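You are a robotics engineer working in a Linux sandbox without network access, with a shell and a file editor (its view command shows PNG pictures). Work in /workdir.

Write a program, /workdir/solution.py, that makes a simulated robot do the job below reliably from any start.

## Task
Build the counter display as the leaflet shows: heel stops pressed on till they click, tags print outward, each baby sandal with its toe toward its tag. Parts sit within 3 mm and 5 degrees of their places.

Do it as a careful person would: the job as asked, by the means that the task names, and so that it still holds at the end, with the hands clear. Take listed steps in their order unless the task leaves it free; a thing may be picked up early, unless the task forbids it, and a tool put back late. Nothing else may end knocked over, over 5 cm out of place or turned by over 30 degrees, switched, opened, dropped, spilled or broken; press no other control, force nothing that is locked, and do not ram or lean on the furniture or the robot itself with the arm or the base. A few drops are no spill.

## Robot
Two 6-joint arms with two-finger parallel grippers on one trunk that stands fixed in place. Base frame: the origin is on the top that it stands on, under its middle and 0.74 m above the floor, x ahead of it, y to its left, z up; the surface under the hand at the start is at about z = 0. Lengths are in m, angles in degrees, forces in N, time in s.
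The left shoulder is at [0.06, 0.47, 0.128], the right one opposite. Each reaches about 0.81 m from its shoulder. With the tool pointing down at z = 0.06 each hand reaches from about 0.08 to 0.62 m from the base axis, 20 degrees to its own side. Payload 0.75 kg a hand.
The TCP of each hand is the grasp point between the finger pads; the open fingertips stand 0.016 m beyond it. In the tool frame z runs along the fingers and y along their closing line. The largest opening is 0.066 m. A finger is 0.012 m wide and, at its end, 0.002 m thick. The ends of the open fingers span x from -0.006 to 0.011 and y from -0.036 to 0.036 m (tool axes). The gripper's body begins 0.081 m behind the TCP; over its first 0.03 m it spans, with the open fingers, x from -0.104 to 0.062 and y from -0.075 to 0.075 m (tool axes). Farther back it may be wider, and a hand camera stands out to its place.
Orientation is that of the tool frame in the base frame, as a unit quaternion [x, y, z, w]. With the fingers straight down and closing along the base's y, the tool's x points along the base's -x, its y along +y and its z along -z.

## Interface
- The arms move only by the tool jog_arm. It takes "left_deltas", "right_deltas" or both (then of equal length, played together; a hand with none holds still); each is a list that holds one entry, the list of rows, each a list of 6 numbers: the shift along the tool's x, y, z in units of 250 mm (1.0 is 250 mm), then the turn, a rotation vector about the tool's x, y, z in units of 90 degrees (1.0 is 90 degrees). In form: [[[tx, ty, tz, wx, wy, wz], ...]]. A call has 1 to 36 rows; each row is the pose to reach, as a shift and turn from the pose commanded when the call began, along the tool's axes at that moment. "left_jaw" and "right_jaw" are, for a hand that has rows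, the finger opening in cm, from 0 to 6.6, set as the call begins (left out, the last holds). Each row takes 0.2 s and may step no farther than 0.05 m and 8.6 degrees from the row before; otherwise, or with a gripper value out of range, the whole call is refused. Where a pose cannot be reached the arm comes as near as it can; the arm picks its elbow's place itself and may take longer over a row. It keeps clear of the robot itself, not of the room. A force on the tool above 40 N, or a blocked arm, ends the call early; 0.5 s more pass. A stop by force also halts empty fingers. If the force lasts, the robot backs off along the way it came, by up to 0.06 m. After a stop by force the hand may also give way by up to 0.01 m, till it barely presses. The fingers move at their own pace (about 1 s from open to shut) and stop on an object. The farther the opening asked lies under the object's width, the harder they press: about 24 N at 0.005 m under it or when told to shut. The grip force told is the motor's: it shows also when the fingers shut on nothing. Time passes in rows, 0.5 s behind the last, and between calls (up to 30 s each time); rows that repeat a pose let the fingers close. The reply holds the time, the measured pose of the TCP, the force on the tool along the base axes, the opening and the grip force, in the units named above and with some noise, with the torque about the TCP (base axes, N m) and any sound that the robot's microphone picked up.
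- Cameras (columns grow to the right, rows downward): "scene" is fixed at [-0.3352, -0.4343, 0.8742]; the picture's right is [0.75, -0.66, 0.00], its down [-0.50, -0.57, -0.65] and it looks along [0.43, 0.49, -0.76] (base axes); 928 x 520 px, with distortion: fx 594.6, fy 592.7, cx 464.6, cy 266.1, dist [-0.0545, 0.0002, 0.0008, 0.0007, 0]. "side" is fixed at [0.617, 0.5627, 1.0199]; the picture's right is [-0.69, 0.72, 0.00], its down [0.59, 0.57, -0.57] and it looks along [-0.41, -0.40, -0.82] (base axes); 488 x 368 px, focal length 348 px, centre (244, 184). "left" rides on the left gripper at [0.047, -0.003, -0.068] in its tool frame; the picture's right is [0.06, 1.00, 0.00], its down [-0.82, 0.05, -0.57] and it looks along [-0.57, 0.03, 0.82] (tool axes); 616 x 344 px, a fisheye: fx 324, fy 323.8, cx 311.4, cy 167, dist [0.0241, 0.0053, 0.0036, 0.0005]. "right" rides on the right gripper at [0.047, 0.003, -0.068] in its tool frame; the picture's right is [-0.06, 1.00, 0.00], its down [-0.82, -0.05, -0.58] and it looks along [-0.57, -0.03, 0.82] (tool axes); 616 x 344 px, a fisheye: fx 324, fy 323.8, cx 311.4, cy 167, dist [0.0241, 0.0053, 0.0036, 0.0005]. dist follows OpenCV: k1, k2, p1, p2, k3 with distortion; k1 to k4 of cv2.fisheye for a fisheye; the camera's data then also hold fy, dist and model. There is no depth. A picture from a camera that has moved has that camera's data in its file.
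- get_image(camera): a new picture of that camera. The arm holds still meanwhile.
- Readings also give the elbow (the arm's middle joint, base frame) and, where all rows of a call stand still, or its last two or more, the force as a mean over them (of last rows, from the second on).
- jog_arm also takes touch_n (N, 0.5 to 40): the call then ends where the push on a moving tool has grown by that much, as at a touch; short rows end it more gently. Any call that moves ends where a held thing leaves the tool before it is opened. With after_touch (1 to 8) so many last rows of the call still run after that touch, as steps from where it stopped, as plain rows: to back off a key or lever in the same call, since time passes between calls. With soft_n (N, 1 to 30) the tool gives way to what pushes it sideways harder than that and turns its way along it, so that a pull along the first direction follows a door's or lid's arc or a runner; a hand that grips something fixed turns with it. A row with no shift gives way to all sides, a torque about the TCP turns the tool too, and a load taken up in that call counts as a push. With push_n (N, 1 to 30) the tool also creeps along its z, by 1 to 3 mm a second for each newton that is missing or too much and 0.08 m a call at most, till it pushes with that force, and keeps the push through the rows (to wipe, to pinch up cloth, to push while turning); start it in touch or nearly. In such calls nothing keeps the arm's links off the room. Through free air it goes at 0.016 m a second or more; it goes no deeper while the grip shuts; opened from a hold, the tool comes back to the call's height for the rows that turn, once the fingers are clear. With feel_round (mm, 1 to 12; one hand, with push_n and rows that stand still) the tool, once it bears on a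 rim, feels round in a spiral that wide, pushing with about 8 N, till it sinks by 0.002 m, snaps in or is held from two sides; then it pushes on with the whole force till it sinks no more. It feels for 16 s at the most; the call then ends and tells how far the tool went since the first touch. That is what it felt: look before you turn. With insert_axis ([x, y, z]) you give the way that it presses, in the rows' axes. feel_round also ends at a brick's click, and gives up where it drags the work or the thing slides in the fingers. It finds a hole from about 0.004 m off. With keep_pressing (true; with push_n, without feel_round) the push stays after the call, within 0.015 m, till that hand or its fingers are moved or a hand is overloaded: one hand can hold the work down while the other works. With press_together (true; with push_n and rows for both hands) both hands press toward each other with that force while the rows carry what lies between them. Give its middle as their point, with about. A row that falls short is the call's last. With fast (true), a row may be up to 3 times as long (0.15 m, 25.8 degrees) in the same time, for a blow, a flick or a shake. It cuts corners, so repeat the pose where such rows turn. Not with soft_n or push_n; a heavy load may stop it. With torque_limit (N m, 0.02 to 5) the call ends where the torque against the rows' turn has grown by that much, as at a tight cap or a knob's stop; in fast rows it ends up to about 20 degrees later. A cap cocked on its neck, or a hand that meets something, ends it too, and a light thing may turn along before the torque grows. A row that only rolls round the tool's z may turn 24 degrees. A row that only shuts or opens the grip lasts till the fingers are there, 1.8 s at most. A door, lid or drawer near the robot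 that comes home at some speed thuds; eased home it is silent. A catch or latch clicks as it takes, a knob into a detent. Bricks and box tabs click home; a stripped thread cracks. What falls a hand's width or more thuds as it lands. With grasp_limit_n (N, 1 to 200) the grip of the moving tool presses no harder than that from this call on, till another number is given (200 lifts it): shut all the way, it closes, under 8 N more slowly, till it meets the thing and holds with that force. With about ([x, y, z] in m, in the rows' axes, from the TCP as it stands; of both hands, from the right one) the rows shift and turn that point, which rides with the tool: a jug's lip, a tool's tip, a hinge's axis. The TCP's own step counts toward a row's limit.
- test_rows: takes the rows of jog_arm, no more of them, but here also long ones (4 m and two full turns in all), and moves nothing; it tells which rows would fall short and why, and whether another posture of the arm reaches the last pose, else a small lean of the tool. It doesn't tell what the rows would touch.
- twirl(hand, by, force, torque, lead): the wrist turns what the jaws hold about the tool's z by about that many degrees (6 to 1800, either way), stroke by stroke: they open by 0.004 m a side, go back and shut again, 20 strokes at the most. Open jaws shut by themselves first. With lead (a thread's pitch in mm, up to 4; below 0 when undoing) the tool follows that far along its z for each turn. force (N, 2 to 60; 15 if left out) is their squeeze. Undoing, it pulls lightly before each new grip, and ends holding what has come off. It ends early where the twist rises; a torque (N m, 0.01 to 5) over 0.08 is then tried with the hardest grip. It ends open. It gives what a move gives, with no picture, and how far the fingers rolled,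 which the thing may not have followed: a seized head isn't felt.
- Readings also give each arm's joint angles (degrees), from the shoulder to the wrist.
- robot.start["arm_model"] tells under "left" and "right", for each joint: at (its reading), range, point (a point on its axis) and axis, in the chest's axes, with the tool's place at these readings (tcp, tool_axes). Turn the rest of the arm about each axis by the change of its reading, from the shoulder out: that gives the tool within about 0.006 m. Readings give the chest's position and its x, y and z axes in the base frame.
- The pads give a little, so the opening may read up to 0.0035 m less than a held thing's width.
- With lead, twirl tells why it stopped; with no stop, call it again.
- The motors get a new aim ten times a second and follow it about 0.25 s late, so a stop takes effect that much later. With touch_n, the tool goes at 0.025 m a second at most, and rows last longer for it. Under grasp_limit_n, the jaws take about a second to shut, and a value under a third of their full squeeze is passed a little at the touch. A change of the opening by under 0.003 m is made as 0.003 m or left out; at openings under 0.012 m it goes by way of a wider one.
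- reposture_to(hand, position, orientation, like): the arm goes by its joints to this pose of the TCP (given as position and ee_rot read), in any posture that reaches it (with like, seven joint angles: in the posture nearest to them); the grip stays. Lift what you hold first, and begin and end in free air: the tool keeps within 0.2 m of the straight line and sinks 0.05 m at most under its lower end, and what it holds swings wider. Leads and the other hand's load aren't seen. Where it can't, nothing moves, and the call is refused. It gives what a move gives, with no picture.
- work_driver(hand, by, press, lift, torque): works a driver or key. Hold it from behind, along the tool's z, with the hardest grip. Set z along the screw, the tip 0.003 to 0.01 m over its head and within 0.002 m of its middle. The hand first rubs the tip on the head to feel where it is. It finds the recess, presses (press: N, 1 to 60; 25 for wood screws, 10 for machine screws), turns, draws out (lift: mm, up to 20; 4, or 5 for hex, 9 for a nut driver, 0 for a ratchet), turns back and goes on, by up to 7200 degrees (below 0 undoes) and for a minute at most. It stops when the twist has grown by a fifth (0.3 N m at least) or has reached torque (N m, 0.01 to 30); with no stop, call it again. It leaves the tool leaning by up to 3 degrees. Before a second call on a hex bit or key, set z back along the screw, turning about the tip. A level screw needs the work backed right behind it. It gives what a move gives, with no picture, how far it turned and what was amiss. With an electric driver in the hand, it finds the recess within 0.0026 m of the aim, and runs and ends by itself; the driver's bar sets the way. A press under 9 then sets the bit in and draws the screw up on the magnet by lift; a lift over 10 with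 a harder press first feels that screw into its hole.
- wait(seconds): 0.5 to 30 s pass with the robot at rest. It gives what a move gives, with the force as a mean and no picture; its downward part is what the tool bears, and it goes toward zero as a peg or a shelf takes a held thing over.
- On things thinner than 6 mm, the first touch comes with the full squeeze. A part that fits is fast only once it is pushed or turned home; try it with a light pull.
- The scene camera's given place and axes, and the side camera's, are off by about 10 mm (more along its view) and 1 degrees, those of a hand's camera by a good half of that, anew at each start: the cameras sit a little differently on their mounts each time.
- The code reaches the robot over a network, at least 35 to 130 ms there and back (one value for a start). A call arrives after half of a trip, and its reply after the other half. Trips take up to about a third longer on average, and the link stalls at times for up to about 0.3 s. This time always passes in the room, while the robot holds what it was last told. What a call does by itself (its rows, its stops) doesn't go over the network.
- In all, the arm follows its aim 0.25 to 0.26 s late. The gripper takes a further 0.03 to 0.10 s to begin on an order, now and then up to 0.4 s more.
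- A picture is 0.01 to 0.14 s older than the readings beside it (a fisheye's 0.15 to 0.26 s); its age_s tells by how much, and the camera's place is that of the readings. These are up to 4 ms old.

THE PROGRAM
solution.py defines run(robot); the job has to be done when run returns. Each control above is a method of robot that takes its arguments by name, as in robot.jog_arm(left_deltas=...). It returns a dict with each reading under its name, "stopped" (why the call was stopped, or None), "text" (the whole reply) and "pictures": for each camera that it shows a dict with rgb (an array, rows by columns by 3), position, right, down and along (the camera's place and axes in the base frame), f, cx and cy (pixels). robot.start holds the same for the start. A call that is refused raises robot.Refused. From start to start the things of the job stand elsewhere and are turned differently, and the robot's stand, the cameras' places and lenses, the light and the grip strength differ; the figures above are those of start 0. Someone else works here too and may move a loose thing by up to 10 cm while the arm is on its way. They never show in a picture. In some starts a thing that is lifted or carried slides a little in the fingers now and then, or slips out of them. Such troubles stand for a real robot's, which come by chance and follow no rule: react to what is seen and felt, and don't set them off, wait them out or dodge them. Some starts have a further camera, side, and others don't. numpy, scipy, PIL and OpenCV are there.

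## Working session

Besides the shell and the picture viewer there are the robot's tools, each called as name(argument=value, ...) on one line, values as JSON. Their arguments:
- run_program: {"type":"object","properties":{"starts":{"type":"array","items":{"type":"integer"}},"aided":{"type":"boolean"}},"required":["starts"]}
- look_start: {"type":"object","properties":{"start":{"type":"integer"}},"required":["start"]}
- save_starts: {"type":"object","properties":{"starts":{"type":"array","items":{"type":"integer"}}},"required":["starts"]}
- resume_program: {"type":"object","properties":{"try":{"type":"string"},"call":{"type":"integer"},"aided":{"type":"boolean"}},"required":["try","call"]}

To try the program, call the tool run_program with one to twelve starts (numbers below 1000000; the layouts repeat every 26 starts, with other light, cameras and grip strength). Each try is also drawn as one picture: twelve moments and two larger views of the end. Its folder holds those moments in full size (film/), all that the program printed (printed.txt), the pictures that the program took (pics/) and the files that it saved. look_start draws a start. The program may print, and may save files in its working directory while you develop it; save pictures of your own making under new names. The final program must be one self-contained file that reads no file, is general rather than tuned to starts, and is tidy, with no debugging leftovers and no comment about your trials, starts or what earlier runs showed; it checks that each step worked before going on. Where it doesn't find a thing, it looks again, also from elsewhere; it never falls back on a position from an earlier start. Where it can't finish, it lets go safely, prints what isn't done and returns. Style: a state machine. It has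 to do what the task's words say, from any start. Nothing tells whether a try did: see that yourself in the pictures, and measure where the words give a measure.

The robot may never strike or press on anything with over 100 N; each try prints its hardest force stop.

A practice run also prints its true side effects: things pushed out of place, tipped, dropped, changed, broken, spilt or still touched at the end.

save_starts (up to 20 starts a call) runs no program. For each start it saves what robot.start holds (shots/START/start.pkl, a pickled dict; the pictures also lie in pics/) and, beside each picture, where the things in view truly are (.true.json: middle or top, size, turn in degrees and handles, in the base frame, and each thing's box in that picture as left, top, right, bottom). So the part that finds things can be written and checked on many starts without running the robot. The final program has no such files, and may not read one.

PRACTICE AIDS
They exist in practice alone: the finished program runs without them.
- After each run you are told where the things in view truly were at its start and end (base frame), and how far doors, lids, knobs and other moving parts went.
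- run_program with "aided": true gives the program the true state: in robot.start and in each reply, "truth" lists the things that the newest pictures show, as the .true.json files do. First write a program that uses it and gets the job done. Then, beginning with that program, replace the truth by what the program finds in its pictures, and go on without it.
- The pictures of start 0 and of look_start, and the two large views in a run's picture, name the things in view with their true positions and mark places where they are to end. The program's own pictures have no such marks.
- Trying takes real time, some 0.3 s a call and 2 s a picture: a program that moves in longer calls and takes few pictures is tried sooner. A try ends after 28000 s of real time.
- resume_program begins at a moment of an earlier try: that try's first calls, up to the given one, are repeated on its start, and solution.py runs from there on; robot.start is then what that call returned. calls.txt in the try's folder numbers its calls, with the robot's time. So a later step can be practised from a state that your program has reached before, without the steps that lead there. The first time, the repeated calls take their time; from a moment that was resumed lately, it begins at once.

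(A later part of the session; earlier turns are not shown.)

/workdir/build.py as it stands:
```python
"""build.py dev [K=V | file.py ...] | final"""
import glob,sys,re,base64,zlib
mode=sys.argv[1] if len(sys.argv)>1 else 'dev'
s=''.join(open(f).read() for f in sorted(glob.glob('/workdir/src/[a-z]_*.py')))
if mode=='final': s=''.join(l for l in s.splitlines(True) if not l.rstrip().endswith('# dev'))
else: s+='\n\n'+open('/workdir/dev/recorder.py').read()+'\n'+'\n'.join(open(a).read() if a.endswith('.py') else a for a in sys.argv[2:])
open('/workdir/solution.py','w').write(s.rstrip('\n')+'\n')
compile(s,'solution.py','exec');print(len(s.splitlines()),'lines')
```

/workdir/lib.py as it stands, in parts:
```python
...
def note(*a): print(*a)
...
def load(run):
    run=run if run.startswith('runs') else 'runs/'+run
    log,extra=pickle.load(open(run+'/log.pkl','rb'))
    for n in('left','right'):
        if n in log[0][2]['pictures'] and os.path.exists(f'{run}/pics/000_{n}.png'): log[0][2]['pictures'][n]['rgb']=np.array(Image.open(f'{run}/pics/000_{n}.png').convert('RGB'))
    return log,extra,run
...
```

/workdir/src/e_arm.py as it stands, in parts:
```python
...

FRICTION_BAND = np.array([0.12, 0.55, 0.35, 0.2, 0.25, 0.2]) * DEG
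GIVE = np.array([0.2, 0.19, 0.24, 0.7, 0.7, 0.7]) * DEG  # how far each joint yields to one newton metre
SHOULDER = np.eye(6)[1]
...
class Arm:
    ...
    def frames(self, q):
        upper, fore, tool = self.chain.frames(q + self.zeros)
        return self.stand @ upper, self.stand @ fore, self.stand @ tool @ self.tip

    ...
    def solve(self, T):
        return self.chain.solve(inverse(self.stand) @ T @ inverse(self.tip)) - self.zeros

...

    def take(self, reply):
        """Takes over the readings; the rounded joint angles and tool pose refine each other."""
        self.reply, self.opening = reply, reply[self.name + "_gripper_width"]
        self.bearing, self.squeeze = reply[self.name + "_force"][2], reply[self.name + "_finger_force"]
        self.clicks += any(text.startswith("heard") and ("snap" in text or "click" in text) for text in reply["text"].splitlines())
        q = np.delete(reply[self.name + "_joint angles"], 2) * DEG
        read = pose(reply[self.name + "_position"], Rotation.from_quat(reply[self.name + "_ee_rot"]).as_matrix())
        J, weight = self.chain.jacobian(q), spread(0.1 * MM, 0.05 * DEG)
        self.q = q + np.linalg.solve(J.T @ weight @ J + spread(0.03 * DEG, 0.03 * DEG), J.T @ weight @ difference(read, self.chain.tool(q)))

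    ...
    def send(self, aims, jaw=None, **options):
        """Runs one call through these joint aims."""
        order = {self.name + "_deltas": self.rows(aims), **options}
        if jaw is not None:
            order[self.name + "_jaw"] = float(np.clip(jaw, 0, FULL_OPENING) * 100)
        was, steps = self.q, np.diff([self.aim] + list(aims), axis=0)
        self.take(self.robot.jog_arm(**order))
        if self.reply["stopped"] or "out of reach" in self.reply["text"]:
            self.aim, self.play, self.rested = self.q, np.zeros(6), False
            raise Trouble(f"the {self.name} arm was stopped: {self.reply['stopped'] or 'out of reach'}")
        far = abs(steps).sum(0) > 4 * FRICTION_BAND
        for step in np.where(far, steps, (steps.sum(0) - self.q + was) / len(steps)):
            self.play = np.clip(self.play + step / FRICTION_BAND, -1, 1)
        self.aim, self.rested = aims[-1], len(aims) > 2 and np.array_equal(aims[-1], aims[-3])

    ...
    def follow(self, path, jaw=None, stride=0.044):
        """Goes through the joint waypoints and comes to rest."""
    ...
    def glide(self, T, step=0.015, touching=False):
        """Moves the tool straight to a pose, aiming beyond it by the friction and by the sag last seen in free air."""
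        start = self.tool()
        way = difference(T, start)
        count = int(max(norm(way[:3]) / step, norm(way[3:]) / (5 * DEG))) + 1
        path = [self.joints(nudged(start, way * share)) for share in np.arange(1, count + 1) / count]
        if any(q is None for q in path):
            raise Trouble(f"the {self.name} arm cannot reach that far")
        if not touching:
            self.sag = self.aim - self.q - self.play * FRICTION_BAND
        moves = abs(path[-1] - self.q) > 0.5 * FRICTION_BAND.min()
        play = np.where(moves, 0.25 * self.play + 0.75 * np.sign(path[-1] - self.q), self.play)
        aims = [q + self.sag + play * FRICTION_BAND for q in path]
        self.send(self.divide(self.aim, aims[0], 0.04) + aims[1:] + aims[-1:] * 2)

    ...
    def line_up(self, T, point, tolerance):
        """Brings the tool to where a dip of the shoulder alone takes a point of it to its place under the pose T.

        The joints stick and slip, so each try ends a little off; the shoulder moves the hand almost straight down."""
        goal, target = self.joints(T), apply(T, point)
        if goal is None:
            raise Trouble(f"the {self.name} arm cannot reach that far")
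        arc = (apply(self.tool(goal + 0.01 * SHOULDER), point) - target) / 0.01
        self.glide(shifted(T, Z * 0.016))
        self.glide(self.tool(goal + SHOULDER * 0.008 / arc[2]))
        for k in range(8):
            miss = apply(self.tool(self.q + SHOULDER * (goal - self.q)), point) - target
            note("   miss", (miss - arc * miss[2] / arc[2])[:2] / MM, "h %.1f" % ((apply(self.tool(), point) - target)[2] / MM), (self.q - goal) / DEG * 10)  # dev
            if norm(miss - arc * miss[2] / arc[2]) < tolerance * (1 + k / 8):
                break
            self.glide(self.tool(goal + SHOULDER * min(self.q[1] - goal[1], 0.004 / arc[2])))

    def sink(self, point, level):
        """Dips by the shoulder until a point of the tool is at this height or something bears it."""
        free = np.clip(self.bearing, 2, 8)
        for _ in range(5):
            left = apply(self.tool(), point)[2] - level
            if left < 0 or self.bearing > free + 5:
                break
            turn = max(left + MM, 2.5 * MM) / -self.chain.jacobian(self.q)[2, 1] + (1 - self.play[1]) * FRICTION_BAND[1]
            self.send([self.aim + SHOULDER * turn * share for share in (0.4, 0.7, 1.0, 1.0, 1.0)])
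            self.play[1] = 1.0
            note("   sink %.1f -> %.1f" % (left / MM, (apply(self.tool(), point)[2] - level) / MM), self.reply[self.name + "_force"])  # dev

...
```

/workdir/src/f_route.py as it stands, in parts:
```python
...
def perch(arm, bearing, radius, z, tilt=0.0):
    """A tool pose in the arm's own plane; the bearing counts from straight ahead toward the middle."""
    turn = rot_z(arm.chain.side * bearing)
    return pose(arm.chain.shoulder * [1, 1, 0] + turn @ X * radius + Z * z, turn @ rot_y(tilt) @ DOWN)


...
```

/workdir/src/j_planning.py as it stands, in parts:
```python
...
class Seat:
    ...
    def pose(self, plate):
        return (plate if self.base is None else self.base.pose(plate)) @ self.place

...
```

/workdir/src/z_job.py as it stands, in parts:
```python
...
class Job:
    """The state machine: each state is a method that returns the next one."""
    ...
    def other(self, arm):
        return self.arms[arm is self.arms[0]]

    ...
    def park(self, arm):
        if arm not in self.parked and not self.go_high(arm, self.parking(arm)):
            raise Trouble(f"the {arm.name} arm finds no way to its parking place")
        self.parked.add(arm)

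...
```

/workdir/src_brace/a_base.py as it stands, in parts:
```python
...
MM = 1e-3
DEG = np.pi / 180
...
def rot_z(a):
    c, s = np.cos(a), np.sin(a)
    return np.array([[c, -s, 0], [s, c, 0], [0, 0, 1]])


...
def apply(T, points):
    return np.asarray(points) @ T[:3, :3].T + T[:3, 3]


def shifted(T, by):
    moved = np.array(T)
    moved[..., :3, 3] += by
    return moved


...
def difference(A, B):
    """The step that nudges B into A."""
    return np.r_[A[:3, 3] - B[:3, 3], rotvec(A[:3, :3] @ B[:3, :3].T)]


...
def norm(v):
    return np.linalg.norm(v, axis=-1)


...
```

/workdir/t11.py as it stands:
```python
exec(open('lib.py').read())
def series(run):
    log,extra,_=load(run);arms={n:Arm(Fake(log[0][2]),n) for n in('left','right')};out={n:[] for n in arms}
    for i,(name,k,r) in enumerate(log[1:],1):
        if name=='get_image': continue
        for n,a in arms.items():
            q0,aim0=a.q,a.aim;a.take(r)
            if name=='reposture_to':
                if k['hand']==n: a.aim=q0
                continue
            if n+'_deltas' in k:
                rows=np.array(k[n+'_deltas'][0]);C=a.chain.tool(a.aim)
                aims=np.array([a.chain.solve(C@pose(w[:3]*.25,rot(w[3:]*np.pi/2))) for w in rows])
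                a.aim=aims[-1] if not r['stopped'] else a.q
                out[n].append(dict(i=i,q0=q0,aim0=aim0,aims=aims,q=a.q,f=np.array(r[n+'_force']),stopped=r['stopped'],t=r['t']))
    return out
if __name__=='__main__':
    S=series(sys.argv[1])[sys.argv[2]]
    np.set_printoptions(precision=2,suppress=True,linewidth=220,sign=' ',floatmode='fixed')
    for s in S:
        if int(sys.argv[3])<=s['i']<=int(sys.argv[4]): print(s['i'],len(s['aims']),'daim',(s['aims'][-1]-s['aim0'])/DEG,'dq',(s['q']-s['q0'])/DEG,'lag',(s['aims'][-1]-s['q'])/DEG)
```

```bash
cd /workdir && cat t15.py t14.py dev/x3.py t6.py; cat runs/016_start21/notes.txt | head -150
```

```text
__name__='x';exec(open('t11.py').read())
np.set_printoptions(precision=2,suppress=True,linewidth=220,sign=' ',floatmode='fixed')
for run,n in(('016_start21','left'),('016_start21','right'),('016_start0','left'),('016_start0','right'),('012_start21','left'),('012_start21','right'),('012_start12','right'),('012_start12','left')):
    ch=Chain(1 if n=='right' else -1)
    S=[s for s in series(run)[n] if not s['stopped'] and len(s['aims'])>2 and np.allclose(s['aims'][-1],s['aims'][-3]) and abs(s['f'][2])<6]
    print(run,n,len(S))
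    for j in range(6):
        X_=[];y=[]
        for s in S:
            seq=np.r_[s['aim0'][j],s['aims'][:,j]];d=np.diff(seq);d=d[abs(d)>1e-7]
            if len(d)==0: continue
            sg=np.sign(d[-1]);k=len(d)
            while k>0 and np.sign(d[k-1])==sg:k-=1
            if abs(d[k:].sum())<(2.5 if j==1 else 1.2)*DEG or abs(s['q'][j]-s['q0'][j])<.5*DEG: continue
            u,f,T=ch.frames(s['q']);wr=T[:3,3]-.1*T[:3,2];r=lambda p:norm((p-ch.shoulder)[:2])
            g={1:r(wr)*.7+r(f[:3,3])*.6,2:r(wr)-r(f[:3,3])}.get(j,0)
            X_.append([1,sg]+([g,sg*g] if j in(1,2) else []));y.append((s['aims'][-1][j]-s['q'][j])/DEG)
        X_,y=np.array(X_),np.array(y);c=np.linalg.lstsq(X_,y,rcond=None)[0];res=y-X_@c
        print('  j%d n%d'%(j+1,len(y)),c,'sd up %.2f down %.2f'%(res[X_[:,1]<0].std(),res[X_[:,1]>0].std()),end='' if j in(0,3,4) else '\n')
__name__='x';exec(open('t11.py').read())
from scipy.ndimage import median_filter
np.set_printoptions(precision=2,suppress=True,linewidth=220)
def peaks(x,y,lo,hi,label):
    y=y-y.mean();f=np.linspace(1/hi,1/lo,20000);P=abs(np.exp(2j*np.pi*f[:,None]*x)@y)/len(x)/np.std(y)*np.sqrt(len(x))
    k=np.argmax(P);print(label,'period %.4f'%(1/f[k]),'z %.1f'%P[k],end=' | ')
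D=[];C=[];R=[];LL=[];DA=[]
for run,n in(('016_start21','left'),('016_start0','left'),('012_start21','right'),('012_start21','left'),('012_start12','right'),('012_start12','left')):
    ch=Chain(1 if n=='right' else -1)
    S=[s for s in series(run)[n] if not s['stopped'] and abs(s['aims'][-1]-s['aim0']).max()>1e-6 and len(s['aims'])>2 and np.allclose(s['aims'][-1],s['aims'][-3])]
    for s in S:
        A=ch.tool(s['aims'][-1]);B=ch.tool(s['aim0']);T=inverse(B)@A
        D.append(difference(A,ch.tool(s['q'])));C.append(np.r_[A[:3,3]/MM,Rotation.from_matrix(A[:3,:3]).as_quat(canonical=True)]);R.append(np.r_[T[:3,3]/MM,rotvec(T[:3,:3])/DEG])
        d=D[-1];R[-1]=np.r_[R[-1],d[:3]@A[:3,:3]/MM,d[3:]@A[:3,:3]/DEG]
    L=np.array([s['aims'][-1]-s['q'] for s in S])/DEG;LL+=list(L-median_filter(L,(7,1)));DA+=[(s['aims'][-1]-s['aim0'])/DEG for s in S]
D,C,R,LL,DA=map(np.array,(D,C,R,LL,DA))
for j in range(3): peaks(C[:,j],np.clip(D[:,j]/MM,-3,3),.4,8,f'pos{j}')
print()
for j in range(6): peaks(R[:,j],np.clip(R[:,6+j]-median_filter(R[:,6+j],7),-(3,.6)[j>2],(3,.6)[j>2]),(.4,.1)[j>2],(8,2)[j>2],f'row{j}')
print();print(np.corrcoef(np.clip(LL,-.7,.7).T))
for j in range(6):
    print('joint',j+1,[ '%.2f±%.2f'%(LL[m,j].mean(),LL[m,j].std()) if m.sum()>3 else '' for a,b in zip((-99,-5,-1.5,-.7,-.3,-.1,.1,.3,.7,1.5,5),(-5,-1.5,-.7,-.3,-.1,.1,.3,.7,1.5,5,99)) for m in [(DA[:,j]>a)&(DA[:,j]<=b)]])
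def choose(self):
    np.set_printoptions(precision=2, suppress=True, linewidth=220,sign=' ',floatmode='fixed')
    arm=self.arms[1];self.park(self.arms[0])
    q=arm.joints(perch(arm,60*DEG,.56,.2,-15*DEG));self.go_high(arm,q);note(q/DEG);E=np.eye(6)*DEG
    def go(label,aims,**k):
        arm.send(list(aims),**k);d=difference(arm.chain.tool(arm.aim),arm.chain.tool(arm.q));R=rot_z(-arm.q[0])
        note(label,'aim',(arm.aim-q)/DEG,'q',(arm.q-q)/DEG,'x',R@d[:3]/MM,R@d[3:]/DEG)
    for k in range(2): go('still',[q]*5)
    for k in range(4):
        go('j2+',[q+2*E[1]]*4);go('j2-',[q]*4)
    for k in range(1,9): go('j6',[q+.1*k*E[5]]*3)
    for k in range(1,9): go('j5',[q+.1*k*E[4]]*3)
    for k in range(1,9): go('j1',[q+.05*k*E[0]]*3)
    for k in range(3):
        go('j6 big',[q+5*E[5]]*3);go('j6 back',[q]*3)
    for k in range(3):
        go('j2 ramp',[q+s*E[1] for s in np.linspace(0,2,10)]+[q+2*E[1]]*2);go('j2 ramp-',[q+s*E[1] for s in np.linspace(2,0,10)]+[q]*2)
    raise KeyboardInterrupt
Job.choose=choose
exec(open('lib.py').read())
views,arms,extra=survey('012_start21')
def img(k,scale=2):
    v=views[k];im=cv2.resize(v.rgb.astype(np.uint8),None,fx=scale,fy=scale,interpolation=cv2.INTER_CUBIC)
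    im=(255*(im/255)**.75).astype(np.uint8)
    for lab,i,uv in extra['fits']:
        if i==k:
            for u in (uv+.5)*scale-.5: cv2.circle(im,tuple(int(round(x*16)) for x in u),14,{'hold':(0,255,0),'seat':(255,0,0),'confirm':(0,255,255)}[lab],-1,cv2.LINE_AA,4)
    return im
sheet([img(k) for k in map(int,sys.argv[1:])],'v/a.png',2)
72 t146 stock missing [] plate (256.3 2.2 -0.1 | 0.0 -0.0 0.3) 34
72 t146 MOVE short post (432.2 31.3 0.2 | -0.0 -0.0 -2.8) -> short post in the left column left tilt 15 15 open 40 cost 0.0 0.0
75 t168   confirm v34 41/41 [ 0.8  0.3  0.  -0.  -0.  -0. ]
76 t169   down 49 [3.5 1.5 1.8] 2.1
77 t170   down 40 [2.6 1.1 0.1] 3.0
78 t172   down 6 [-0.2 -0.9  0.8] 3.3
79 t173   down 0 [-1.  -0.5 -0.7] 3.1
80 t174   grip 0.0249 32.5 [-1.8 -0.2 -3.6]
82 t176   hold v35 22/26 [-1.2 -0.   2.  -0.3  1.9  0.1]
84 t179   hold v36 23/26 [ 0.1  0.  -0.2  0.  -0.4 -0. ]
84 t179   seat v36 21/24 [ 1.4 -0.4  0.3 -0.   0.   0.1]
86 t182    miss [-0.8  2.6] h 9.1 [ -2.  -15.4   6.2   3.   -1.8  -6. ]
87 t183    miss [-0.7  3.6] h 8.9 [ -2.  -15.4   6.3   0.9   0.1   0. ]
88 t184    miss [-0.8  1.6] h 11.9 [  1.6 -15.5   0.5  -5.    4.3   7.1]
89 t185    miss [-0.7 -1.4] h 13.7 [  1.4 -15.4  -2.4   0.9   1.4  -1.9]
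90 t186    miss [ 0.9 -0.9] h 13.8 [ -0.5 -15.4  -2.1   0.8  -0.6  -1. ]
91 t187    miss [ 0.8 -1.1] h 13.2 [ -0.5 -15.4  -0.7   0.8  -2.8  -1. ]
92 t189    miss [0.1 1.9] h 10.9 [ -0.3 -15.3   2.7  -3.    0.3   0.1]
93 t190    miss [-0.9  1.7] h 11.5 [ -0.5 -15.5   1.4   0.9   3.2   0.9]
95 t192    sink 18.2 -> 3.6 [-4.3, 7.8, 4.3]
96 t194    sink 3.6 -> -2.2 [-1.4, 2.5, 2.0]
97 t196   set [ 0.9 -1.6  2.5 -0.2 -0.2  0.1] [-0.6, 1.3, 3.7] 32.8
101 t200   seat v37 38/38 [ 1.3 -0.2  0.3  0.  -0.   0.1]
101 t200   verify short post v37 32/36 [ 0.1 -1.  -0.8  0.  -0.1  0. ]
101 t200 MOVE short post (300.9 -293.4 -0.3 | -0.0 -0.0 -2.8) -> short post in the left column right tilt 15 15 open 40 cost 0.0 0.0
104 t207   confirm v38 31/32 [-0.1  0.1  0.8 -0.  -0.  -0. ]
105 t209   down 49 [-0.5 -0.2 -1.3] 3.2
106 t210   down 40 [ 0.  -0.1 -0.8] 3.1
107 t211   down 6 [ 0.3  1.1 -0.8] 3.2
108 t212   down 0 [-0.6 -0.3  0. ] 2.9
109 t214   grip 0.0246 32.8 [-0.4 -0.8 -0.4]
111 t216   hold v39 24/27 [-1.3 -0.2  0.9 -0.2  0.8  0. ]
113 t220   hold v40 24/27 [-0.2  0.   0.2 -0.   0.4  0. ]
113 t220   seat v40 40/42 [ 0.3  0.7  0.5 -0.  -0.   0.2]
115 t223    miss [0.1 0.6] h 7.9 [-0.4 -5.3 -4.7  1.6  3.5 -2.6]
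116 t224    miss [0.2 0.2] h 5.0 [-0.6 -5.4  0.9  1.5 -1.8 -2.6]
117 t226    sink 9.5 -> -2.5 [0.6, 0.1, 2.9]
118 t228   set [-0.2  0.6 -0.5  0.2  0.1  0.1] [-0.5, -2.5, 6.2] 32.8
122 t232   seat v41 40/40 [-0.   0.2  0.5  0.  -0.  -0. ]
122 t232   verify short post v41 31/38 [-0.1  1.1 -0.9  0.  -0.2 -0. ]
122 t232 MOVE medium post (525.2 332.4 -0.1 | 0.1 -0.2 -4.7) -> medium post in the middle column left tilt 0 0 open 40 cost 0.0 0.0
125 t240   confirm v42 55/55 [-0.1  0.3  1.  -0.   0.1 -0. ]
126 t242   down 62 [1.5 0.7 1. ] 2.9
127 t243   down 53 [1.5 0.7 0.8] 3.1
128 t244   down 6 [ 0.1 -1.4 -0.6] 3.0
129 t246   down 0 [-0.7 -0.9 -1.1] 2.0
130 t247   grip 0.0245 33.3 [-0.5  0.  -2.3]
132 t249   hold v43 24/24 [ 0.5 -0.  -0.8  0.1 -1.2  0. ]
134 t255   hold v44 18/26 [-1.6  0.2  1.7 -0.2  1.5  0. ]
134 t255   seat v44 52/52 [ 0.5  0.3 -1.   0.  -0.   0. ]
136 t258    miss [2.6 0.3] h 7.0 [-2.4 -7.3 -0.2 -0.3 -2.2 -1.3]
137 t259    miss [-1.2  2.8] h 7.3 [ 0.4 -8.   0.2 -1.7  6.9  2.5]
138 t260    miss [-1.   0.9] h 8.1 [ 1.1 -8.1 -1.  -1.4  3.8  1.7]
139 t261    miss [-1.1 -1.7] h 8.5 [ 0.8 -8.4 -1.2  2.4 -1.2 -4.5]
140 t263    miss [-0.1 -1.6] h 7.2 [ 1.  -8.9  2.2 -0.1 -5.1 -2.3]
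141 t264    miss [1.2 1.4] h 10.6 [-1.7 -9.5 -3.3 -0.4  4.6 -1.7]
142 t265    miss [1.6 0.5] h 10.8 [-1.5 -9.3 -4.  -0.5  2.8 -0.2]
143 t266    miss [ 0.4 -1. ] h 8.0 [ 0.4 -9.5  1.9 -0.4 -4.2  1.9]
145 t269    sink 12.7 -> 5.3 [-6.0, 10.3, -2.3]
146 t270    sink 5.3 -> 0.1 [-3.8, 4.9, -0.2]
147 t272    sink 0.1 -> -0.9 [-0.2, -0.6, 1.4]
148 t274   set [-0.3 -0.5 -0.1 -0.1  0.1  0.2] [6.3, -9.5, 2.8] 33.0
152 t278   seat v45 73/73 [ 0.5  0.2 -0.8  0.  -0.  -0.1]
152 t278   verify medium post v45 32/55 [-0.4 -0.7 -1.1  0.2  0.2 -0. ]
152 t278 MOVE medium post (442.4 349.9 0.2 | 0.0 -0.0 -4.4) -> medium post in the middle column left tilt 0 0 open 40 cost 0.0 0.0
154 t283   confirm v46 55/55 [ 1.3  0.2  1.1  0.  -0.  -0. ]
155 t284   down 62 [-0.8 -1.1  0.8] 1.0
156 t286   down 53 [-0.7 -0.4  4.2] 2.5
157 t287   down 6 [-0.4  0.1 -0.7] 2.5
158 t288   down 0 [0.2 0.3 0.2] 2.9
159 t290   grip 0.0245 32.9 [0.2 0.8 0.1]
161 t292   hold v47 24/24 [ 0.3  0.1  0.3  0.5 -0.7  0. ]
163 t298   hold v48 19/27 [-1.2  0.   1.3  0.1  1.   0. ]
163 t298   seat v48 44/44 [ 0.2 -0.5 -0.5 -0.   0.  -0. ]
165 t300    miss [-0.6  0.4] h 4.4 [-0.1 -6.   1.5  1.2 -0.2 -0.9]
166 t301    miss [ 0.8 -0.6] h 5.0 [-0.5 -6.5  1.1 -0.3 -3.1 -0.1]
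167 t303    miss [ 0.9 -0.5] h 5.4 [-0.2 -6.6  0.5 -1.1 -2.2 -0. ]
168 t304    miss [-0.6  1.5] h 6.3 [ 0.1 -6.9 -0.8 -0.   4.6 -0.2]
169 t305    miss [-0.5  1. ] h 6.6 [ 0.1 -6.9 -1.4  0.2  3.9  0.1]
170 t306    miss [-0.6  0.5] h 6.6 [ 0.3 -7.  -1.   0.3  2.7  0.1]
171 t308    sink 11.1 -> -1.2 [-0.6, 0.3, 1.7]
172 t309   set [ 0.2 -1.6 -1.2 -0.1  0.1  0.1] [0.9, 0.3, 8.0] 33.5
176 t314   seat v49 59/59 [ 0.2 -0.2 -0.3  0.   0.  -0.1]
176 t314   verify medium post v49 23/55 [-0.1 -2.  -3.1  0.2  0.2 -0. ]
176 t314 MOVE tall post (446.4 237.9 -0.3 | 0.0 0.0 -9.7) -> tall post in the right column left tilt 30 30 open 40 cost 0.0 0.0
178 t318   confirm v50 19/20 [ 1.6  0.2  0.9 -0.   0.   0. ]
179 t319   down 64 [-1.9 -1.6  2. ] 2.3
180 t320   down 55 [-0.6 -0.9  0.6] 3.4
181 t322   down 6 [-1.5  0.9 -2.2] 2.2
182 t323   down 0 [-0.1 -0.1 -0.1] 2.2
183 t324   grip 0.0244 33.1 [ 0.6  0.2 -0. ]
185 t327   hold v51 33/42 [-0.3 -0.  -0.2  0.1 -0.3 -0. ]
187 t331   hold v52 36/43 [-0.2 -0.  -0.  -0.  -0.2  0. ]
187 t331   seat v52 3/3 [ 0.3  0.   0.1 -0.  -0.   0. ]
189 t333    miss [ 1.  -0.2] h 5.2 [-1.1 -4.7  0.2  0.6 -1.6  0.1]
190 t334    miss [-0.6  1.1] h 4.4 [-1.1 -4.9  0.7  2.9  2.1  0.5]
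191 t336    miss [0.1 1.4] h 5.7 [ 0.2 -5.2 -1.1 -2.3  4.   2.2]
192 t337    miss [ 0.4 -0.8] h 6.9 [ 0.8 -5.4 -1.5 -2.6 -0.5  3.2]
193 t338    miss [-1.7 -1.8] h 5.7 [ 1.1 -5.4  0.9  2.4 -3.   2.2]
194 t339    miss [0.2 1.5] h 5.7 [-0.3 -5.7 -0.1 -0.3  3.1 -4.9]
195 t340    miss [ 1.6 -2.1] h 7.3 [-0.3 -5.5 -0.7 -0.2 -5.5 -1.9]
196 t341    miss [-0.2  0.8] h 6.1 [-0.3 -5.9 -0.2 -0.   2.1  3.1]
197 t343    sink 10.6 -> 5.5 [-3.4, 8.3, 4.7]
198 t344    sink 5.5 -> -7.3 [-1.2, 2.1, 2.3]
199 t346   set [ 1.2 -1.4 -0.  -0.1 -0.1  0. ] [4.5, -8.4, 5.1] 32.8
203 t351   seat v53 0/0 [0. 0. 0. 0. 0. 0.]
203 t351   verify tall post v53 20/20 [ 0.7 -0.9 -0.8  0.2  0.1 -0. ]
203 t351 MOVE tall post (336.4 303.5 -0.5 | 0.1 0.0 7.3) -> tall post in the right column left tilt 15 15 open 40 cost 0.0 0.0
205 t354   confirm v54 44/44 [ 1.1  0.   0.6  0.1 -0.  -0. ]
206 t355   down 63 [ 0.3 -0.8  0.9] 3.3
207 t356   down 54 [-0.8 -0.9 -1.2] 2.9
208 t358   down 6 [ 1.5 -2.8 -2.3] 3.5
209 t359   down 0 [ 0.3  0.8 -0.3] -0.7
210 t361   grip 0.0244 32.8 [ 0.3  1.  -0.3]
212 t363   hold v55 42/47 [-0.6  0.2 -0.9  1.   0.3 -0.3]
215 t371   hold v56 36/48 [-0.8  0.2  0.7  0.1  0.5 -0. ]
215 t371   seat v56 28/28 [ 0.1 -0.1  0.1  0.   0.  -0. ]
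217 t374    miss [ 0.6 -0.2] h -0.3 [-0.8  0.6 -0.5  0.5 -0.3 -0.9]
218 t375    miss [0.9 0.2] h 3.0 [-0.2 -2.5 -0.7 -1.5  0.6  1.1]
219 t376    miss [-0.4  0.1] h 3.1 [ 0.9 -3.2  0.2 -1.4  0.3  2.1]
220 t378    sink 7.6 -> 4.3 [1.2, -3.4, 2.1]
221 t379    sink 4.3 -> 3.9 [-1.4, 5.8, 2.4]
222 t381    sink 3.9 -> -4.6 [-1.3, 4.1, 0.4]
223 t382   set [-1.   0.8 -0.8  0.2  0.2 -0.1] [2.3, -11.4, 2.1] 33.0
227 t387   seat v57 25/25 [ 0.1 -0.2  0.1  0.  -0.  -0.1]
227 t387   verify tall post v57 33/42 [ 0.7 -0.6 -0.8 -0.2 -0.4 -0. ]
227 t387 MOVE shelf (313.5 486.0 0.6 | 0.0 -0.0 -35.2) -> shelf in the left column left tilt 0 0 open 66 cost 0.1 0.1
229 t392   confirm v58 50/52 [1.5 0.  0.6 0.  0.  0.1]
230 t394   down 28 [1.3 0.7 0.4] 3.0
231 t395   down 19 [-0.3  0.2 -0.4] 3.0
232 t396   down 6 [-0.  -1.7  0.2] 3.4
233 t397   down 0 [0.1 0.2 0.6] 3.4
234 t398   grip 0.057 33.0 [-0.   0.2  0.5]
236 t400   hold v59 44/48 [-0.2  0.  -0.1 -0.   0.  -0.1]
238 t406   hold v60 42/48 [-0.2  0.  -0.1  0.1  0.1  0. ]
238 t406   seat v60 12/12 [ 0.6  0.6 -0.1  0.  -0.  -0. ]
240 t408    miss [0.5 1.2] h 5.9 [ -0.6 -10.1   3.7  -1.7  -2.8   0.6]
241 t409    miss [-0.7  1.8] h 6.4 [-0.4 -9.9  2.4 -0.   1.9 -3.6]
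242 t410    miss [ 0.8 -0.9] h 8.9 [-0.4 -9.9 -2.6  0.1  0.4  0.3]
243 t412    miss [ 0.5 -0.6] h 7.3 [-0.2 -9.4 -0.2  0.2 -1.8  0.3]
244 t413    miss [ 0.3 -0.4] h 7.0 [-0.2 -9.4  0.5  0.2 -1.9  0.6]
245 t414    sink 11.5 -> 0.5 [-0.1, 0.1, 0.7]
246 t416    sink 0.5 -> -1.6 [-1.0, 2.6, 1.2]
247 t417   set [ 0.5 -1.2  0.5 -0.  -0.1 -0.2] [2.1, -2.8, 4.0] 32.9
251 t422   seat v61 30/30 [ 0.8  0.3  0.   0.  -0.  -0. ]
251 t422   verify shelf v61 50/54 [ 0.4 -1.4  0.3  0.1  0.3 -0.2]
251 t422 MOVE shelf (270.7 197.5 0.3 | -0.1 -0.1 -4.0) -> shelf in the middle column left tilt 0 0 open 66 cost 0.1 0.1
253 t425   confirm v62 52/52 [ 1.1 -0.4  0.2  0.   0.1  0. ]
254 t426   down 28 [-0.7 -0.  -0.3] 2.9
255 t428   down 19 [ 0.5 -0.1 -0.4] 1.9
```

```bash
cd /workdir && cat runs/017_start21/notes.txt | head -80; python3 t15.py
```

```text
73 t151 [ 58.96  31.68  50.25   1.78  84.12   3.11]
74 t152 still aim [ 0.00  0.00  0.00  0.00  0.00  0.00] q [ 0.29 -0.40  0.43 -0.25  0.37  0.22] x [ 2.90 -1.96 -0.96] [ 0.19 -0.40 -0.05]
75 t154 still aim [ 0.00  0.00  0.00  0.00  0.00  0.00] q [ 0.28 -0.36  0.35 -0.24  0.35  0.22] x [ 2.59 -1.91 -1.06] [ 0.19 -0.35 -0.05]
76 t155 j2+ aim [ 0.00  2.00  0.00  0.00  0.00  0.00] q [ 0.24  1.60  0.23 -0.39  0.18  0.22] x [ 1.65 -0.93 -2.41] [ 0.34 -0.00  0.02]
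77 t157 j2- aim [ 0.00  0.00  0.00  0.00  0.00  0.00] q [ 0.22  1.59 -0.18 -0.36  0.45  0.22] x [-0.75 -0.84 14.71] [ 0.31 -1.87  0.04]
78 t158 j2+ aim [ 0.00  2.00  0.00  0.00  0.00  0.00] q [ 0.21  1.67  0.12 -0.39  0.07  0.22] x [ 0.90 -0.71 -2.39] [ 0.34  0.13  0.04]
79 t159 j2- aim [ 0.00  0.00  0.00  0.00  0.00  0.00] q [ 0.16  1.60  0.07 -0.28  0.11  0.21] x [-1.22 -0.56 16.03] [ 0.23 -1.79  0.07]
80 t161 j2+ aim [ 0.00  2.00  0.00  0.00  0.00  0.00] q [ 0.19  1.78  0.11 -0.46  0.17  0.22] x [ 1.13 -0.28 -1.28] [ 0.42 -0.07  0.06]
81 t162 j2- aim [ 0.00  0.00  0.00  0.00  0.00  0.00] q [ 0.15  1.76 -0.49 -0.37  0.63  0.21] x [-1.17 -0.15 14.61] [ 0.32 -1.91  0.08]
82 t164 j2+ aim [ 0.00  2.00  0.00  0.00  0.00  0.00] q [ 0.19  2.03 -0.23 -0.47  0.30  0.22] x [ 0.33 -0.25 -0.85] [ 0.42 -0.10  0.06]
83 t165 j2- aim [ 0.00  0.00  0.00  0.00  0.00  0.00] q [ 0.19  1.93 -0.88 -0.45  0.63  0.20] x [-2.40 -0.27 13.97] [ 0.40 -1.69  0.05]
84 t166 j6 aim [ 0.00  0.00  0.00  0.00  0.00  0.10] q [ 0.19  1.91 -0.89 -0.45  0.64  0.20] x [-2.40 -0.27 13.70] [ 0.42 -1.66 -0.05]
85 t167 j6 aim [ 0.00  0.00  0.00  0.00  0.00  0.20] q [ 0.19  1.88 -0.88 -0.45  0.61  0.20] x [-2.46 -0.29 13.46] [ 0.45 -1.61 -0.14]
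86 t168 j6 aim [ 0.00  0.00  0.00  0.00  0.00  0.30] q [ 0.19  1.76 -0.84 -0.45  0.67  0.21] x [-2.03 -0.29 12.57] [ 0.47 -1.58 -0.24]
87 t170 j6 aim [ 0.00  0.00  0.00  0.00  0.00  0.40] q [ 0.17  1.73 -0.82 -0.37  0.61  0.50] x [-2.12 -0.40 12.39] [ 0.34 -1.53 -0.04]
88 t171 j6 aim [ 0.00  0.00  0.00  0.00  0.00  0.50] q [ 0.17  1.68 -0.68 -0.37  0.57  0.50] x [-1.83 -0.38 12.65] [ 0.36 -1.57 -0.14]
89 t172 j6 aim [ 0.00  0.00  0.00  0.00  0.00  0.60] q [ 0.17  1.63 -0.65 -0.37  0.57  0.50] x [-1.71 -0.34 12.39] [ 0.39 -1.55 -0.23]
90 t173 j6 aim [ 0.00  0.00  0.00  0.00  0.00  0.70] q [ 0.17  1.61 -0.65 -0.37  0.59  0.50] x [-1.62 -0.37 12.21] [ 0.41 -1.54 -0.33]
91 t174 j6 aim [ 0.00  0.00  0.00  0.00  0.00  0.80] q [ 0.14  1.59 -0.68 -0.35  0.57  0.60] x [-1.73 -0.16 11.84] [ 0.40 -1.48 -0.31]
92 t175 j5 aim [ 0.00  0.00  0.00  0.00  0.10  0.00] q [ 0.13  1.52 -0.58 -0.51  0.54  0.27] x [-1.85  0.50 11.61] [ 0.44 -1.38  0.19]
93 t177 j5 aim [ 0.00  0.00  0.00  0.00  0.20  0.00] q [ 0.13  1.49 -0.56 -0.51  0.48  0.27] x [-2.28  0.50 11.37] [ 0.44 -1.23  0.20]
94 t178 j5 aim [ 0.00  0.00  0.00  0.00  0.30  0.00] q [ 0.14  1.47 -0.53 -0.58  0.48  0.28] x [-2.54  0.65 11.21] [ 0.51 -1.12  0.20]
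95 t179 j5 aim [ 0.00  0.00  0.00  0.00  0.40  0.00] q [ 0.13  1.41 -0.49 -0.58  0.54  0.28] x [-2.50  0.72 10.88] [ 0.51 -1.07  0.21]
96 t180 j5 aim [ 0.00  0.00  0.00  0.00  0.50  0.00] q [ 0.14  1.39 -0.49 -0.58  0.55  0.28] x [-2.75  0.69 10.62] [ 0.51 -0.96  0.21]
97 t181 j5 aim [ 0.00  0.00  0.00  0.00  0.60  0.00] q [ 0.15  1.36 -0.45 -0.57  0.55  0.28] x [-2.97  0.54 10.46] [ 0.51 -0.87  0.20]
98 t182 j5 aim [ 0.00  0.00  0.00  0.00  0.70  0.00] q [ 0.15  1.32 -0.38 -0.57  0.54  0.28] x [-3.09  0.56 10.41] [ 0.51 -0.79  0.20]
99 t184 j5 aim [ 0.00  0.00  0.00  0.00  0.80  0.00] q [ 0.14  1.33 -0.66 -0.40  1.28  0.28] x [-1.71  0.05  9.28] [ 0.34 -1.16  0.18]
100 t185 j1 aim [ 0.05  0.00  0.00  0.00  0.00  0.00] q [ 0.14  1.23 -0.63 -0.37  0.99  0.28] x [ 0.22  0.38  8.97] [ 0.31 -1.60  0.21]
101 t186 j1 aim [ 0.10  0.00  0.00  0.00  0.00  0.00] q [ 0.14  1.21 -0.65 -0.37  0.98  0.28] x [ 0.15  0.90  8.62] [ 0.31 -1.55  0.26]
102 t187 j1 aim [ 0.15  0.00  0.00  0.00  0.00  0.00] q [ 0.14  1.25 -0.94 -0.38  0.98  0.27] x [-0.69  1.43  7.27] [ 0.32 -1.30  0.30]
103 t188 j1 aim [ 0.20  0.00  0.00  0.00  0.00  0.00] q [ 0.14  1.24 -0.96 -0.38  0.97  0.27] x [-0.77  1.94  7.01] [ 0.32 -1.25  0.35]
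104 t189 j1 aim [ 0.25  0.00  0.00  0.00  0.00  0.00] q [ 0.21  1.21 -0.97 -0.38  0.86  0.21] x [-1.12  1.71  6.60] [ 0.33 -1.10  0.28]
105 t191 j1 aim [ 0.30  0.00  0.00  0.00  0.00  0.00] q [ 0.21  1.20 -0.97 -0.38  0.86  0.21] x [-1.13  2.20  6.51] [ 0.33 -1.10  0.33]
106 t192 j1 aim [ 0.35  0.00  0.00  0.00  0.00  0.00] q [ 0.24  1.19 -0.97 -0.38  0.87  0.18] x [-1.09  2.37  6.42] [ 0.34 -1.09  0.31]
107 t193 j1 aim [ 0.40  0.00  0.00  0.00  0.00  0.00] q [ 0.28  1.15 -0.97 -0.40  0.84  0.19] x [-1.14  2.55  6.08] [ 0.36 -1.03  0.34]
108 t194 j6 big aim [ 0.00  0.00  0.00  0.00  0.00  5.00] q [ 0.29  1.14 -0.97 -0.39  0.75  4.60] x [-1.39 -1.44  5.81] [ 0.48 -0.91 -0.64]
109 t195 j6 back aim [ 0.00  0.00  0.00  0.00  0.00  0.00] q [ 0.16  1.14 -0.98 -0.37  0.74  0.37] x [-1.46 -0.27  5.79] [ 0.28 -0.91  0.23]
110 t196 j6 big aim [ 0.00  0.00  0.00  0.00  0.00  5.00] q [ 0.15  1.13 -0.97 -0.35  0.75  4.91] x [-1.42 -0.20  5.69] [ 0.37 -0.90 -0.21]
111 t198 j6 back aim [ 0.00  0.00  0.00  0.00  0.00  0.00] q [ 0.15  1.11 -0.55 -0.37  0.48  0.31] x [-1.15 -0.20  7.91] [ 0.30 -1.06  0.18]
112 t199 j6 big aim [ 0.00  0.00  0.00  0.00  0.00  5.00] q [ 0.18  1.12 -0.86 -0.46  0.77  4.71] x [-1.03 -0.12  6.30] [ 0.53 -1.02 -0.41]
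113 t200 j6 back aim [ 0.00  0.00  0.00  0.00  0.00  0.00] q [ 0.17  1.11 -0.87 -0.38  0.77  0.27] x [-1.03 -0.32  6.14] [ 0.31 -1.02  0.13]
114 t203 j2 ramp aim [ 0.00  2.00  0.00  0.00  0.00  0.00] q [ 0.19  1.75 -0.34 -0.48  0.27  0.29] x [ 0.23 -0.13 -4.19] [ 0.42  0.31  0.14]
115 t206 j2 ramp- aim [ 0.00  0.00  0.00  0.00  0.00  0.00] q [ 0.13  1.51 -0.46 -0.39  0.18  0.30] x [-2.38  0.07 12.01] [ 0.32 -1.23  0.21]
116 t209 j2 ramp aim [ 0.00  2.00  0.00  0.00  0.00  0.00] q [ 0.17  1.91 -0.34 -0.46  0.29  0.29] x [ 0.12 -0.07 -2.64] [ 0.40  0.13  0.15]
117 t212 j2 ramp- aim [ 0.00  0.00  0.00  0.00  0.00  0.00] q [ 0.14  1.82 -0.57 -0.40  0.45  0.28] x [-2.07 -0.01 14.58] [ 0.33 -1.71  0.17]
118 t215 j2 ramp aim [ 0.00  2.00  0.00  0.00  0.00  0.00] q [ 0.16  2.09 -0.46 -0.47  0.39  0.28] x [-0.06  0.04 -1.52] [ 0.41 -0.03  0.15]
119 t218 j2 ramp- aim [ 0.00  0.00  0.00  0.00  0.00  0.00] q [ 0.14  1.82 -0.88 -0.47  0.65  0.28] x [-2.26  0.27 12.92] [ 0.40 -1.60  0.18]
119 t218 END cpu 1
016_start21 left 175
  j1 n29 [ 0.29 -0.23] sd up 0.33 down 0.36  j2 n45 [ 0.70  0.41 -2.26  0.61] sd up 0.30 down 0.50
  j3 n75 [-0.82  0.52  2.00 -0.44] sd up 0.56 down 0.38
  j4 n19 [-0.29  0.07] sd up 0.84 down 0.76  j5 n94 [ 0.11  0.15] sd up 0.26 down 0.34  j6 n32 [ 0.32 -0.03] sd up 0.42 down 0.56
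016_start21 right 83
  j1 n26 [ 0.19 -0.06] sd up 0.30 down 0.51  j2 n34 [ 1.03  0.30 -4.02  1.14] sd up 0.30 down 0.48
  j3 n49 [-3.65  2.17 13.08 -6.17] sd up 1.01 down 0.58
  j4 n13 [ 0.15 -0.01] sd up 0.56 down 0.52  j5 n54 [-0.15  0.19] sd up 0.41 down 0.70  j6 n22 [-0.00  0.02] sd up 0.44 down 0.48
016_start0 left 246
  j1 n46 [ 0.13  0.04] sd up 0.46 down 0.40  j2 n74 [ 0.11  0.24 -1.82  1.22] sd up 0.26 down 0.28
  j3 n129 [-0.80  0.01  2.44  1.41] sd up 0.38 down 0.43
  j4 n21 [-0.02  0.31] sd up 0.44 down 0.27  j5 n155 [-0.05  0.22] sd up 0.32 down 0.22  j6 n40 [ 0.01  0.25] sd up 0.32 down 0.27
016_start0 right 32
  j1 n18 [ 0.20 -0.12] sd up 0.26 down 0.43  j2 n22 [ 0.77  0.25 -2.89  1.07] sd up 0.24 down 0.21
  j3 n25 [-1.62  1.06  5.49 -2.71] sd up 0.34 down 0.24
  j4 n7 [ 0.23  0.19] sd up 0.56 down 0.05  j5 n26 [-0.04  0.14] sd up 0.23 down 0.31  j6 n15 [ 0.11  0.16] sd up 0.24 down 0.41
012_start21 left 137
  j1 n28 [ 0.30 -0.15] sd up 0.38 down 0.40  j2 n47 [ 0.74  0.18 -2.44  1.38] sd up 0.28 down 0.22
  j3 n72 [-1.56 -0.02  4.68  1.57] sd up 0.44 down 0.45
  j4 n21 [-0.35  0.08] sd up 0.76 down 0.71  j5 n92 [ 0.04  0.17] sd up 0.33 down 0.30  j6 n33 [ 0.36  0.09] sd up 0.43 down 0.54
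012_start21 right 179
  j1 n38 [ 0.09  0.03] sd up 0.33 down 0.48  j2 n56 [ 0.76  0.32 -2.97  0.59] sd up 0.28 down 0.32
  j3 n94 [-1.09  0.12  4.01  0.74] sd up 0.63 down 0.42
  j4 n32 [ 0.10  0.04] sd up 0.60 down 0.58  j5 n124 [ 0.05  0.21] sd up 0.36 down 0.43  j6 n54 [-0.09  0.05] sd up 0.47 down 0.48
012_start12 right 32
  j1 n21 [-0.08 -0.02] sd up 0.32 down 0.29  j2 n19 [ 0.64  0.35 -3.42  0.86] sd up 0.19 down 0.19
  j3 n23 [-1.89  0.77  6.95 -1.20] sd up 0.58 down 0.33
  j4 n11 [ 0.36  0.25] sd up 0.41 down 0.45  j5 n24 [-0.19  0.28] sd up 0.47 down 0.22  j6 n13 [ 0.01  0.06] sd up 0.52 down 0.15
012_start12 left 82
  j1 n24 [-0.21  0.01] sd up 0.13 down 0.29  j2 n30 [ 0.62 -0.05 -3.70  2.06] sd up 0.27 down 0.21
  j3 n52 [-0.14 -0.13  0.82  1.84] sd up 0.31 down 0.27
  j4 n15 [ 0.71  0.13] sd up 0.36 down 0.20  j5 n55 [-0.14  0.19] sd up 0.22 down 0.33  j6 n27 [-0.13  0.12] sd up 0.29 down 0.23
```

```bash
cd /workdir && cp -r src src_016 && python3 - <<'E'
import re
p='src/e_arm.py';s=open(p).read()
s=s.replace('''FRICTION_BAND = np.array([0.12, 0.55, 0.35, 0.2, 0.25, 0.2]) * DEG
''','''FRICTION_BAND = np.array([0.12, 0.25, 0.35, 0.2, 0.25, 0.2]) * DEG
''')
s=s.replace('''    def take(self, reply):''','''    def friction(self):
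        """How far the aim of each joint must lead to move it; the shoulder's share grows with its load."""
        _, fore, tool = self.chain.frames(self.q)
        return FRICTION_BAND + SHOULDER * 1.4 * DEG * norm(((fore + tool)[:3, 3] / 2 - self.chain.shoulder)[:2])

    def take(self, reply):''')
s=s.replace('''        far = abs(steps).sum(0) > 4 * FRICTION_BAND
        for step in np.where(far, steps, (steps.sum(0) - self.q + was) / len(steps)):
            self.play = np.clip(self.play + step / FRICTION_BAND, -1, 1)
''','''        band = self.friction()
        for step in np.where(abs(steps).sum(0) > 4 * band, steps, (steps.sum(0) - self.q + was) / len(steps)):
            self.play = np.clip(self.play + step / band, -1, 1)
''')
s=s.replace("self.sag = self.aim - self.q - self.play * FRICTION_BAND","self.sag = self.aim - self.q - self.play * self.friction()")
s=s.replace("aims = [q + self.sag + play * FRICTION_BAND for q in path]","aims = [q + self.sag + play * self.friction() for q in path]")
s=s.replace("(1 - self.play[1]) * FRICTION_BAND[1]","(1 - self.play[1]) * self.friction()[1]")
s=s.replace('''        self.glide(shifted(T, Z * 0.016))
        self.glide(self.tool(goal + SHOULDER * 0.008 / arc[2]))
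''','''        for height in (0.026, 0.01):
            self.glide(self.tool(goal + SHOULDER * height / arc[2]))
''')
open(p,'w').write(s)
E
cat > dev/x4.py <<'E'
def line_up2(self, T, point, tolerance, joints):
    goal, target = self.joints(T), apply(T, point)
    arc = (apply(self.tool(goal + 0.01 * SHOULDER), point) - target) / 0.01
    for height in (0.026, 0.01):
        self.glide(self.tool(goal + SHOULDER * height / arc[2]))
    J=np.array([(apply(self.tool(goal + 0.001 * e), point) - target) / 0.001 for e in np.eye(6)]).T
    ms=[]
    for k in range(8):
        q=self.q + SHOULDER * (goal - self.q)
        miss = apply(self.tool(q), point) - target
        ms.append(norm(miss - arc * miss[2] / arc[2])/MM)
        if ms[-1]*MM < tolerance * (1 + k / 8): break
        new=goal.copy()
        if joints is not None and norm(difference(self.tool(q),T)[3:])<1.0*DEG:
            d=np.zeros(6);d[joints]=-np.linalg.solve(J[:,joints],miss)
            d[norm(J.T*d[:,None])<.3*MM]=0
            new=q+d
        new[1]=min(self.q[1],goal[1]+0.004/arc[2])
        self.glide(self.tool(new))
    return ms
def choose(self):
    np.set_printoptions(precision=1, suppress=True, linewidth=220,sign=' ',floatmode='fixed')
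    rnd=np.random.default_rng(0)
    for arm in self.arms:
      self.park(self.other(arm))
      for rep in range(7):
        r=.36+.04*rep;T=perch(arm,rnd.uniform(40,70)*DEG,r,.17,-rnd.uniform(0,8)*DEG-max(0,r-.5)*4)@pose(turn=rot_z(rnd.uniform(-1,1)))
        if arm.joints(shifted(T,Z*.05)) is None: continue
        for joints in (None,[0,1,4],[0,1,2]):
            self.parked.discard(arm)
            arm.follow([arm.joints(shifted(T,Z*.04+np.r_[rnd.uniform(-.05,.05,2),0]))if False else arm.joints(shifted(T,Z*.03))+rnd.uniform(-5,5,6)*DEG*[1,.3,.5,1,1,1]-SHOULDER*2*DEG,arm.joints(shifted(T,Z*.025))])
            point=np.array([0,0,.03]);h0=(apply(arm.tool(),point)-apply(T,point))[2]/MM
            ms=line_up2(arm,T,point,.5*MM,joints);h=(apply(arm.tool(),point)-apply(T,point))[2]/MM
            keep=note;globals()['note']=lambda *a:0
            arm.sink(point,apply(T,point)[2]+MM);globals()['note']=keep
            d=apply(arm.tool(),point)-apply(T,point)
            note(arm.name,'r%.2f'%r,joints,'h0 %.0f h %.0f'%(h0,h),np.array(ms),'end',d/MM,'turn %.1f'%(norm(difference(arm.tool(),T)[3:])/DEG))
    raise KeyboardInterrupt
Job.choose=choose
E
python3 build.py dev "RESUME=('016_start21',72)" dev/x4.py
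```

```text
2290 lines
```

resume_program(try="016_start21", call=72)

```text
start 21: the program ran to its end; ended at 577 s after 302 calls; force stops 0; side effects: none; picture: runs/018_start21/film.png
truly, at the start (base frame, m): short post middle [0.431, 0.028, 0.024], turned 37.0 degrees; short post middle [0.298, -0.296, 0.024], turned -95.0 degrees; display shelf middle [0.271, 0.195, 0.009], turned -94.0 degrees; article tag middle [0.34, -0.239, 0.017], turned -171.0 degrees; baby sandal middle [0.495, -0.425, 0.028], turned 162.0 degrees; medium post middle [0.443, 0.346, 0.042], turned 138.0 degrees; medium post middle [0.525, 0.328, 0.042], turned 136.0 degrees; display shelf middle [0.206, 0.306, 0.009], turned -89.0 degrees; article tag middle [0.317, -0.466, 0.017], turned 151.0 degrees; baby sandal middle [0.189, -0.331, 0.024], turned -104.0 degrees; tall post middle [0.336, 0.301, 0.059], turned -56.0 degrees; tall post middle [0.446, 0.234, 0.059], turned -124.0 degrees; display shelf middle [0.315, 0.483, 0.009], turned -126.0 degrees; article tag middle [0.425, -0.305, 0.017], turned -160.0 degrees; baby sandal middle [0.211, -0.212, 0.027], turned -66.0 degrees; heel stop middle [0.352, -0.341, 0.011], turned 135.0 degrees
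truly, at the end (base frame, m): short post middle [0.431, 0.028, 0.024], turned 37.0 degrees; short post middle [0.298, -0.296, 0.024], turned -95.0 degrees; display shelf middle [0.271, 0.195, 0.009], turned -94.0 degrees; article tag middle [0.34, -0.239, 0.017], turned -171.0 degrees; baby sandal middle [0.495, -0.425, 0.028], turned 162.0 degrees; medium post middle [0.443, 0.346, 0.042], turned 138.0 degrees; medium post middle [0.525, 0.328, 0.042], turned 136.0 degrees; display shelf middle [0.206, 0.306, 0.009], turned -89.0 degrees; article tag middle [0.317, -0.466, 0.017], turned 151.0 degrees; baby sandal middle [0.189, -0.331, 0.024], turned -104.0 degrees; tall post middle [0.336, 0.301, 0.059], turned -56.0 degrees; tall post middle [0.446, 0.234, 0.059], turned -124.0 degrees; display shelf middle [0.315, 0.483, 0.009], turned -126.0 degrees; article tag middle [0.425, -0.305, 0.017], turned -160.0 degrees; baby sandal middle [0.211, -0.212, 0.027], turned -66.0 degrees; heel stop middle [0.352, -0.341, 0.011], turned 135.0 degrees
```

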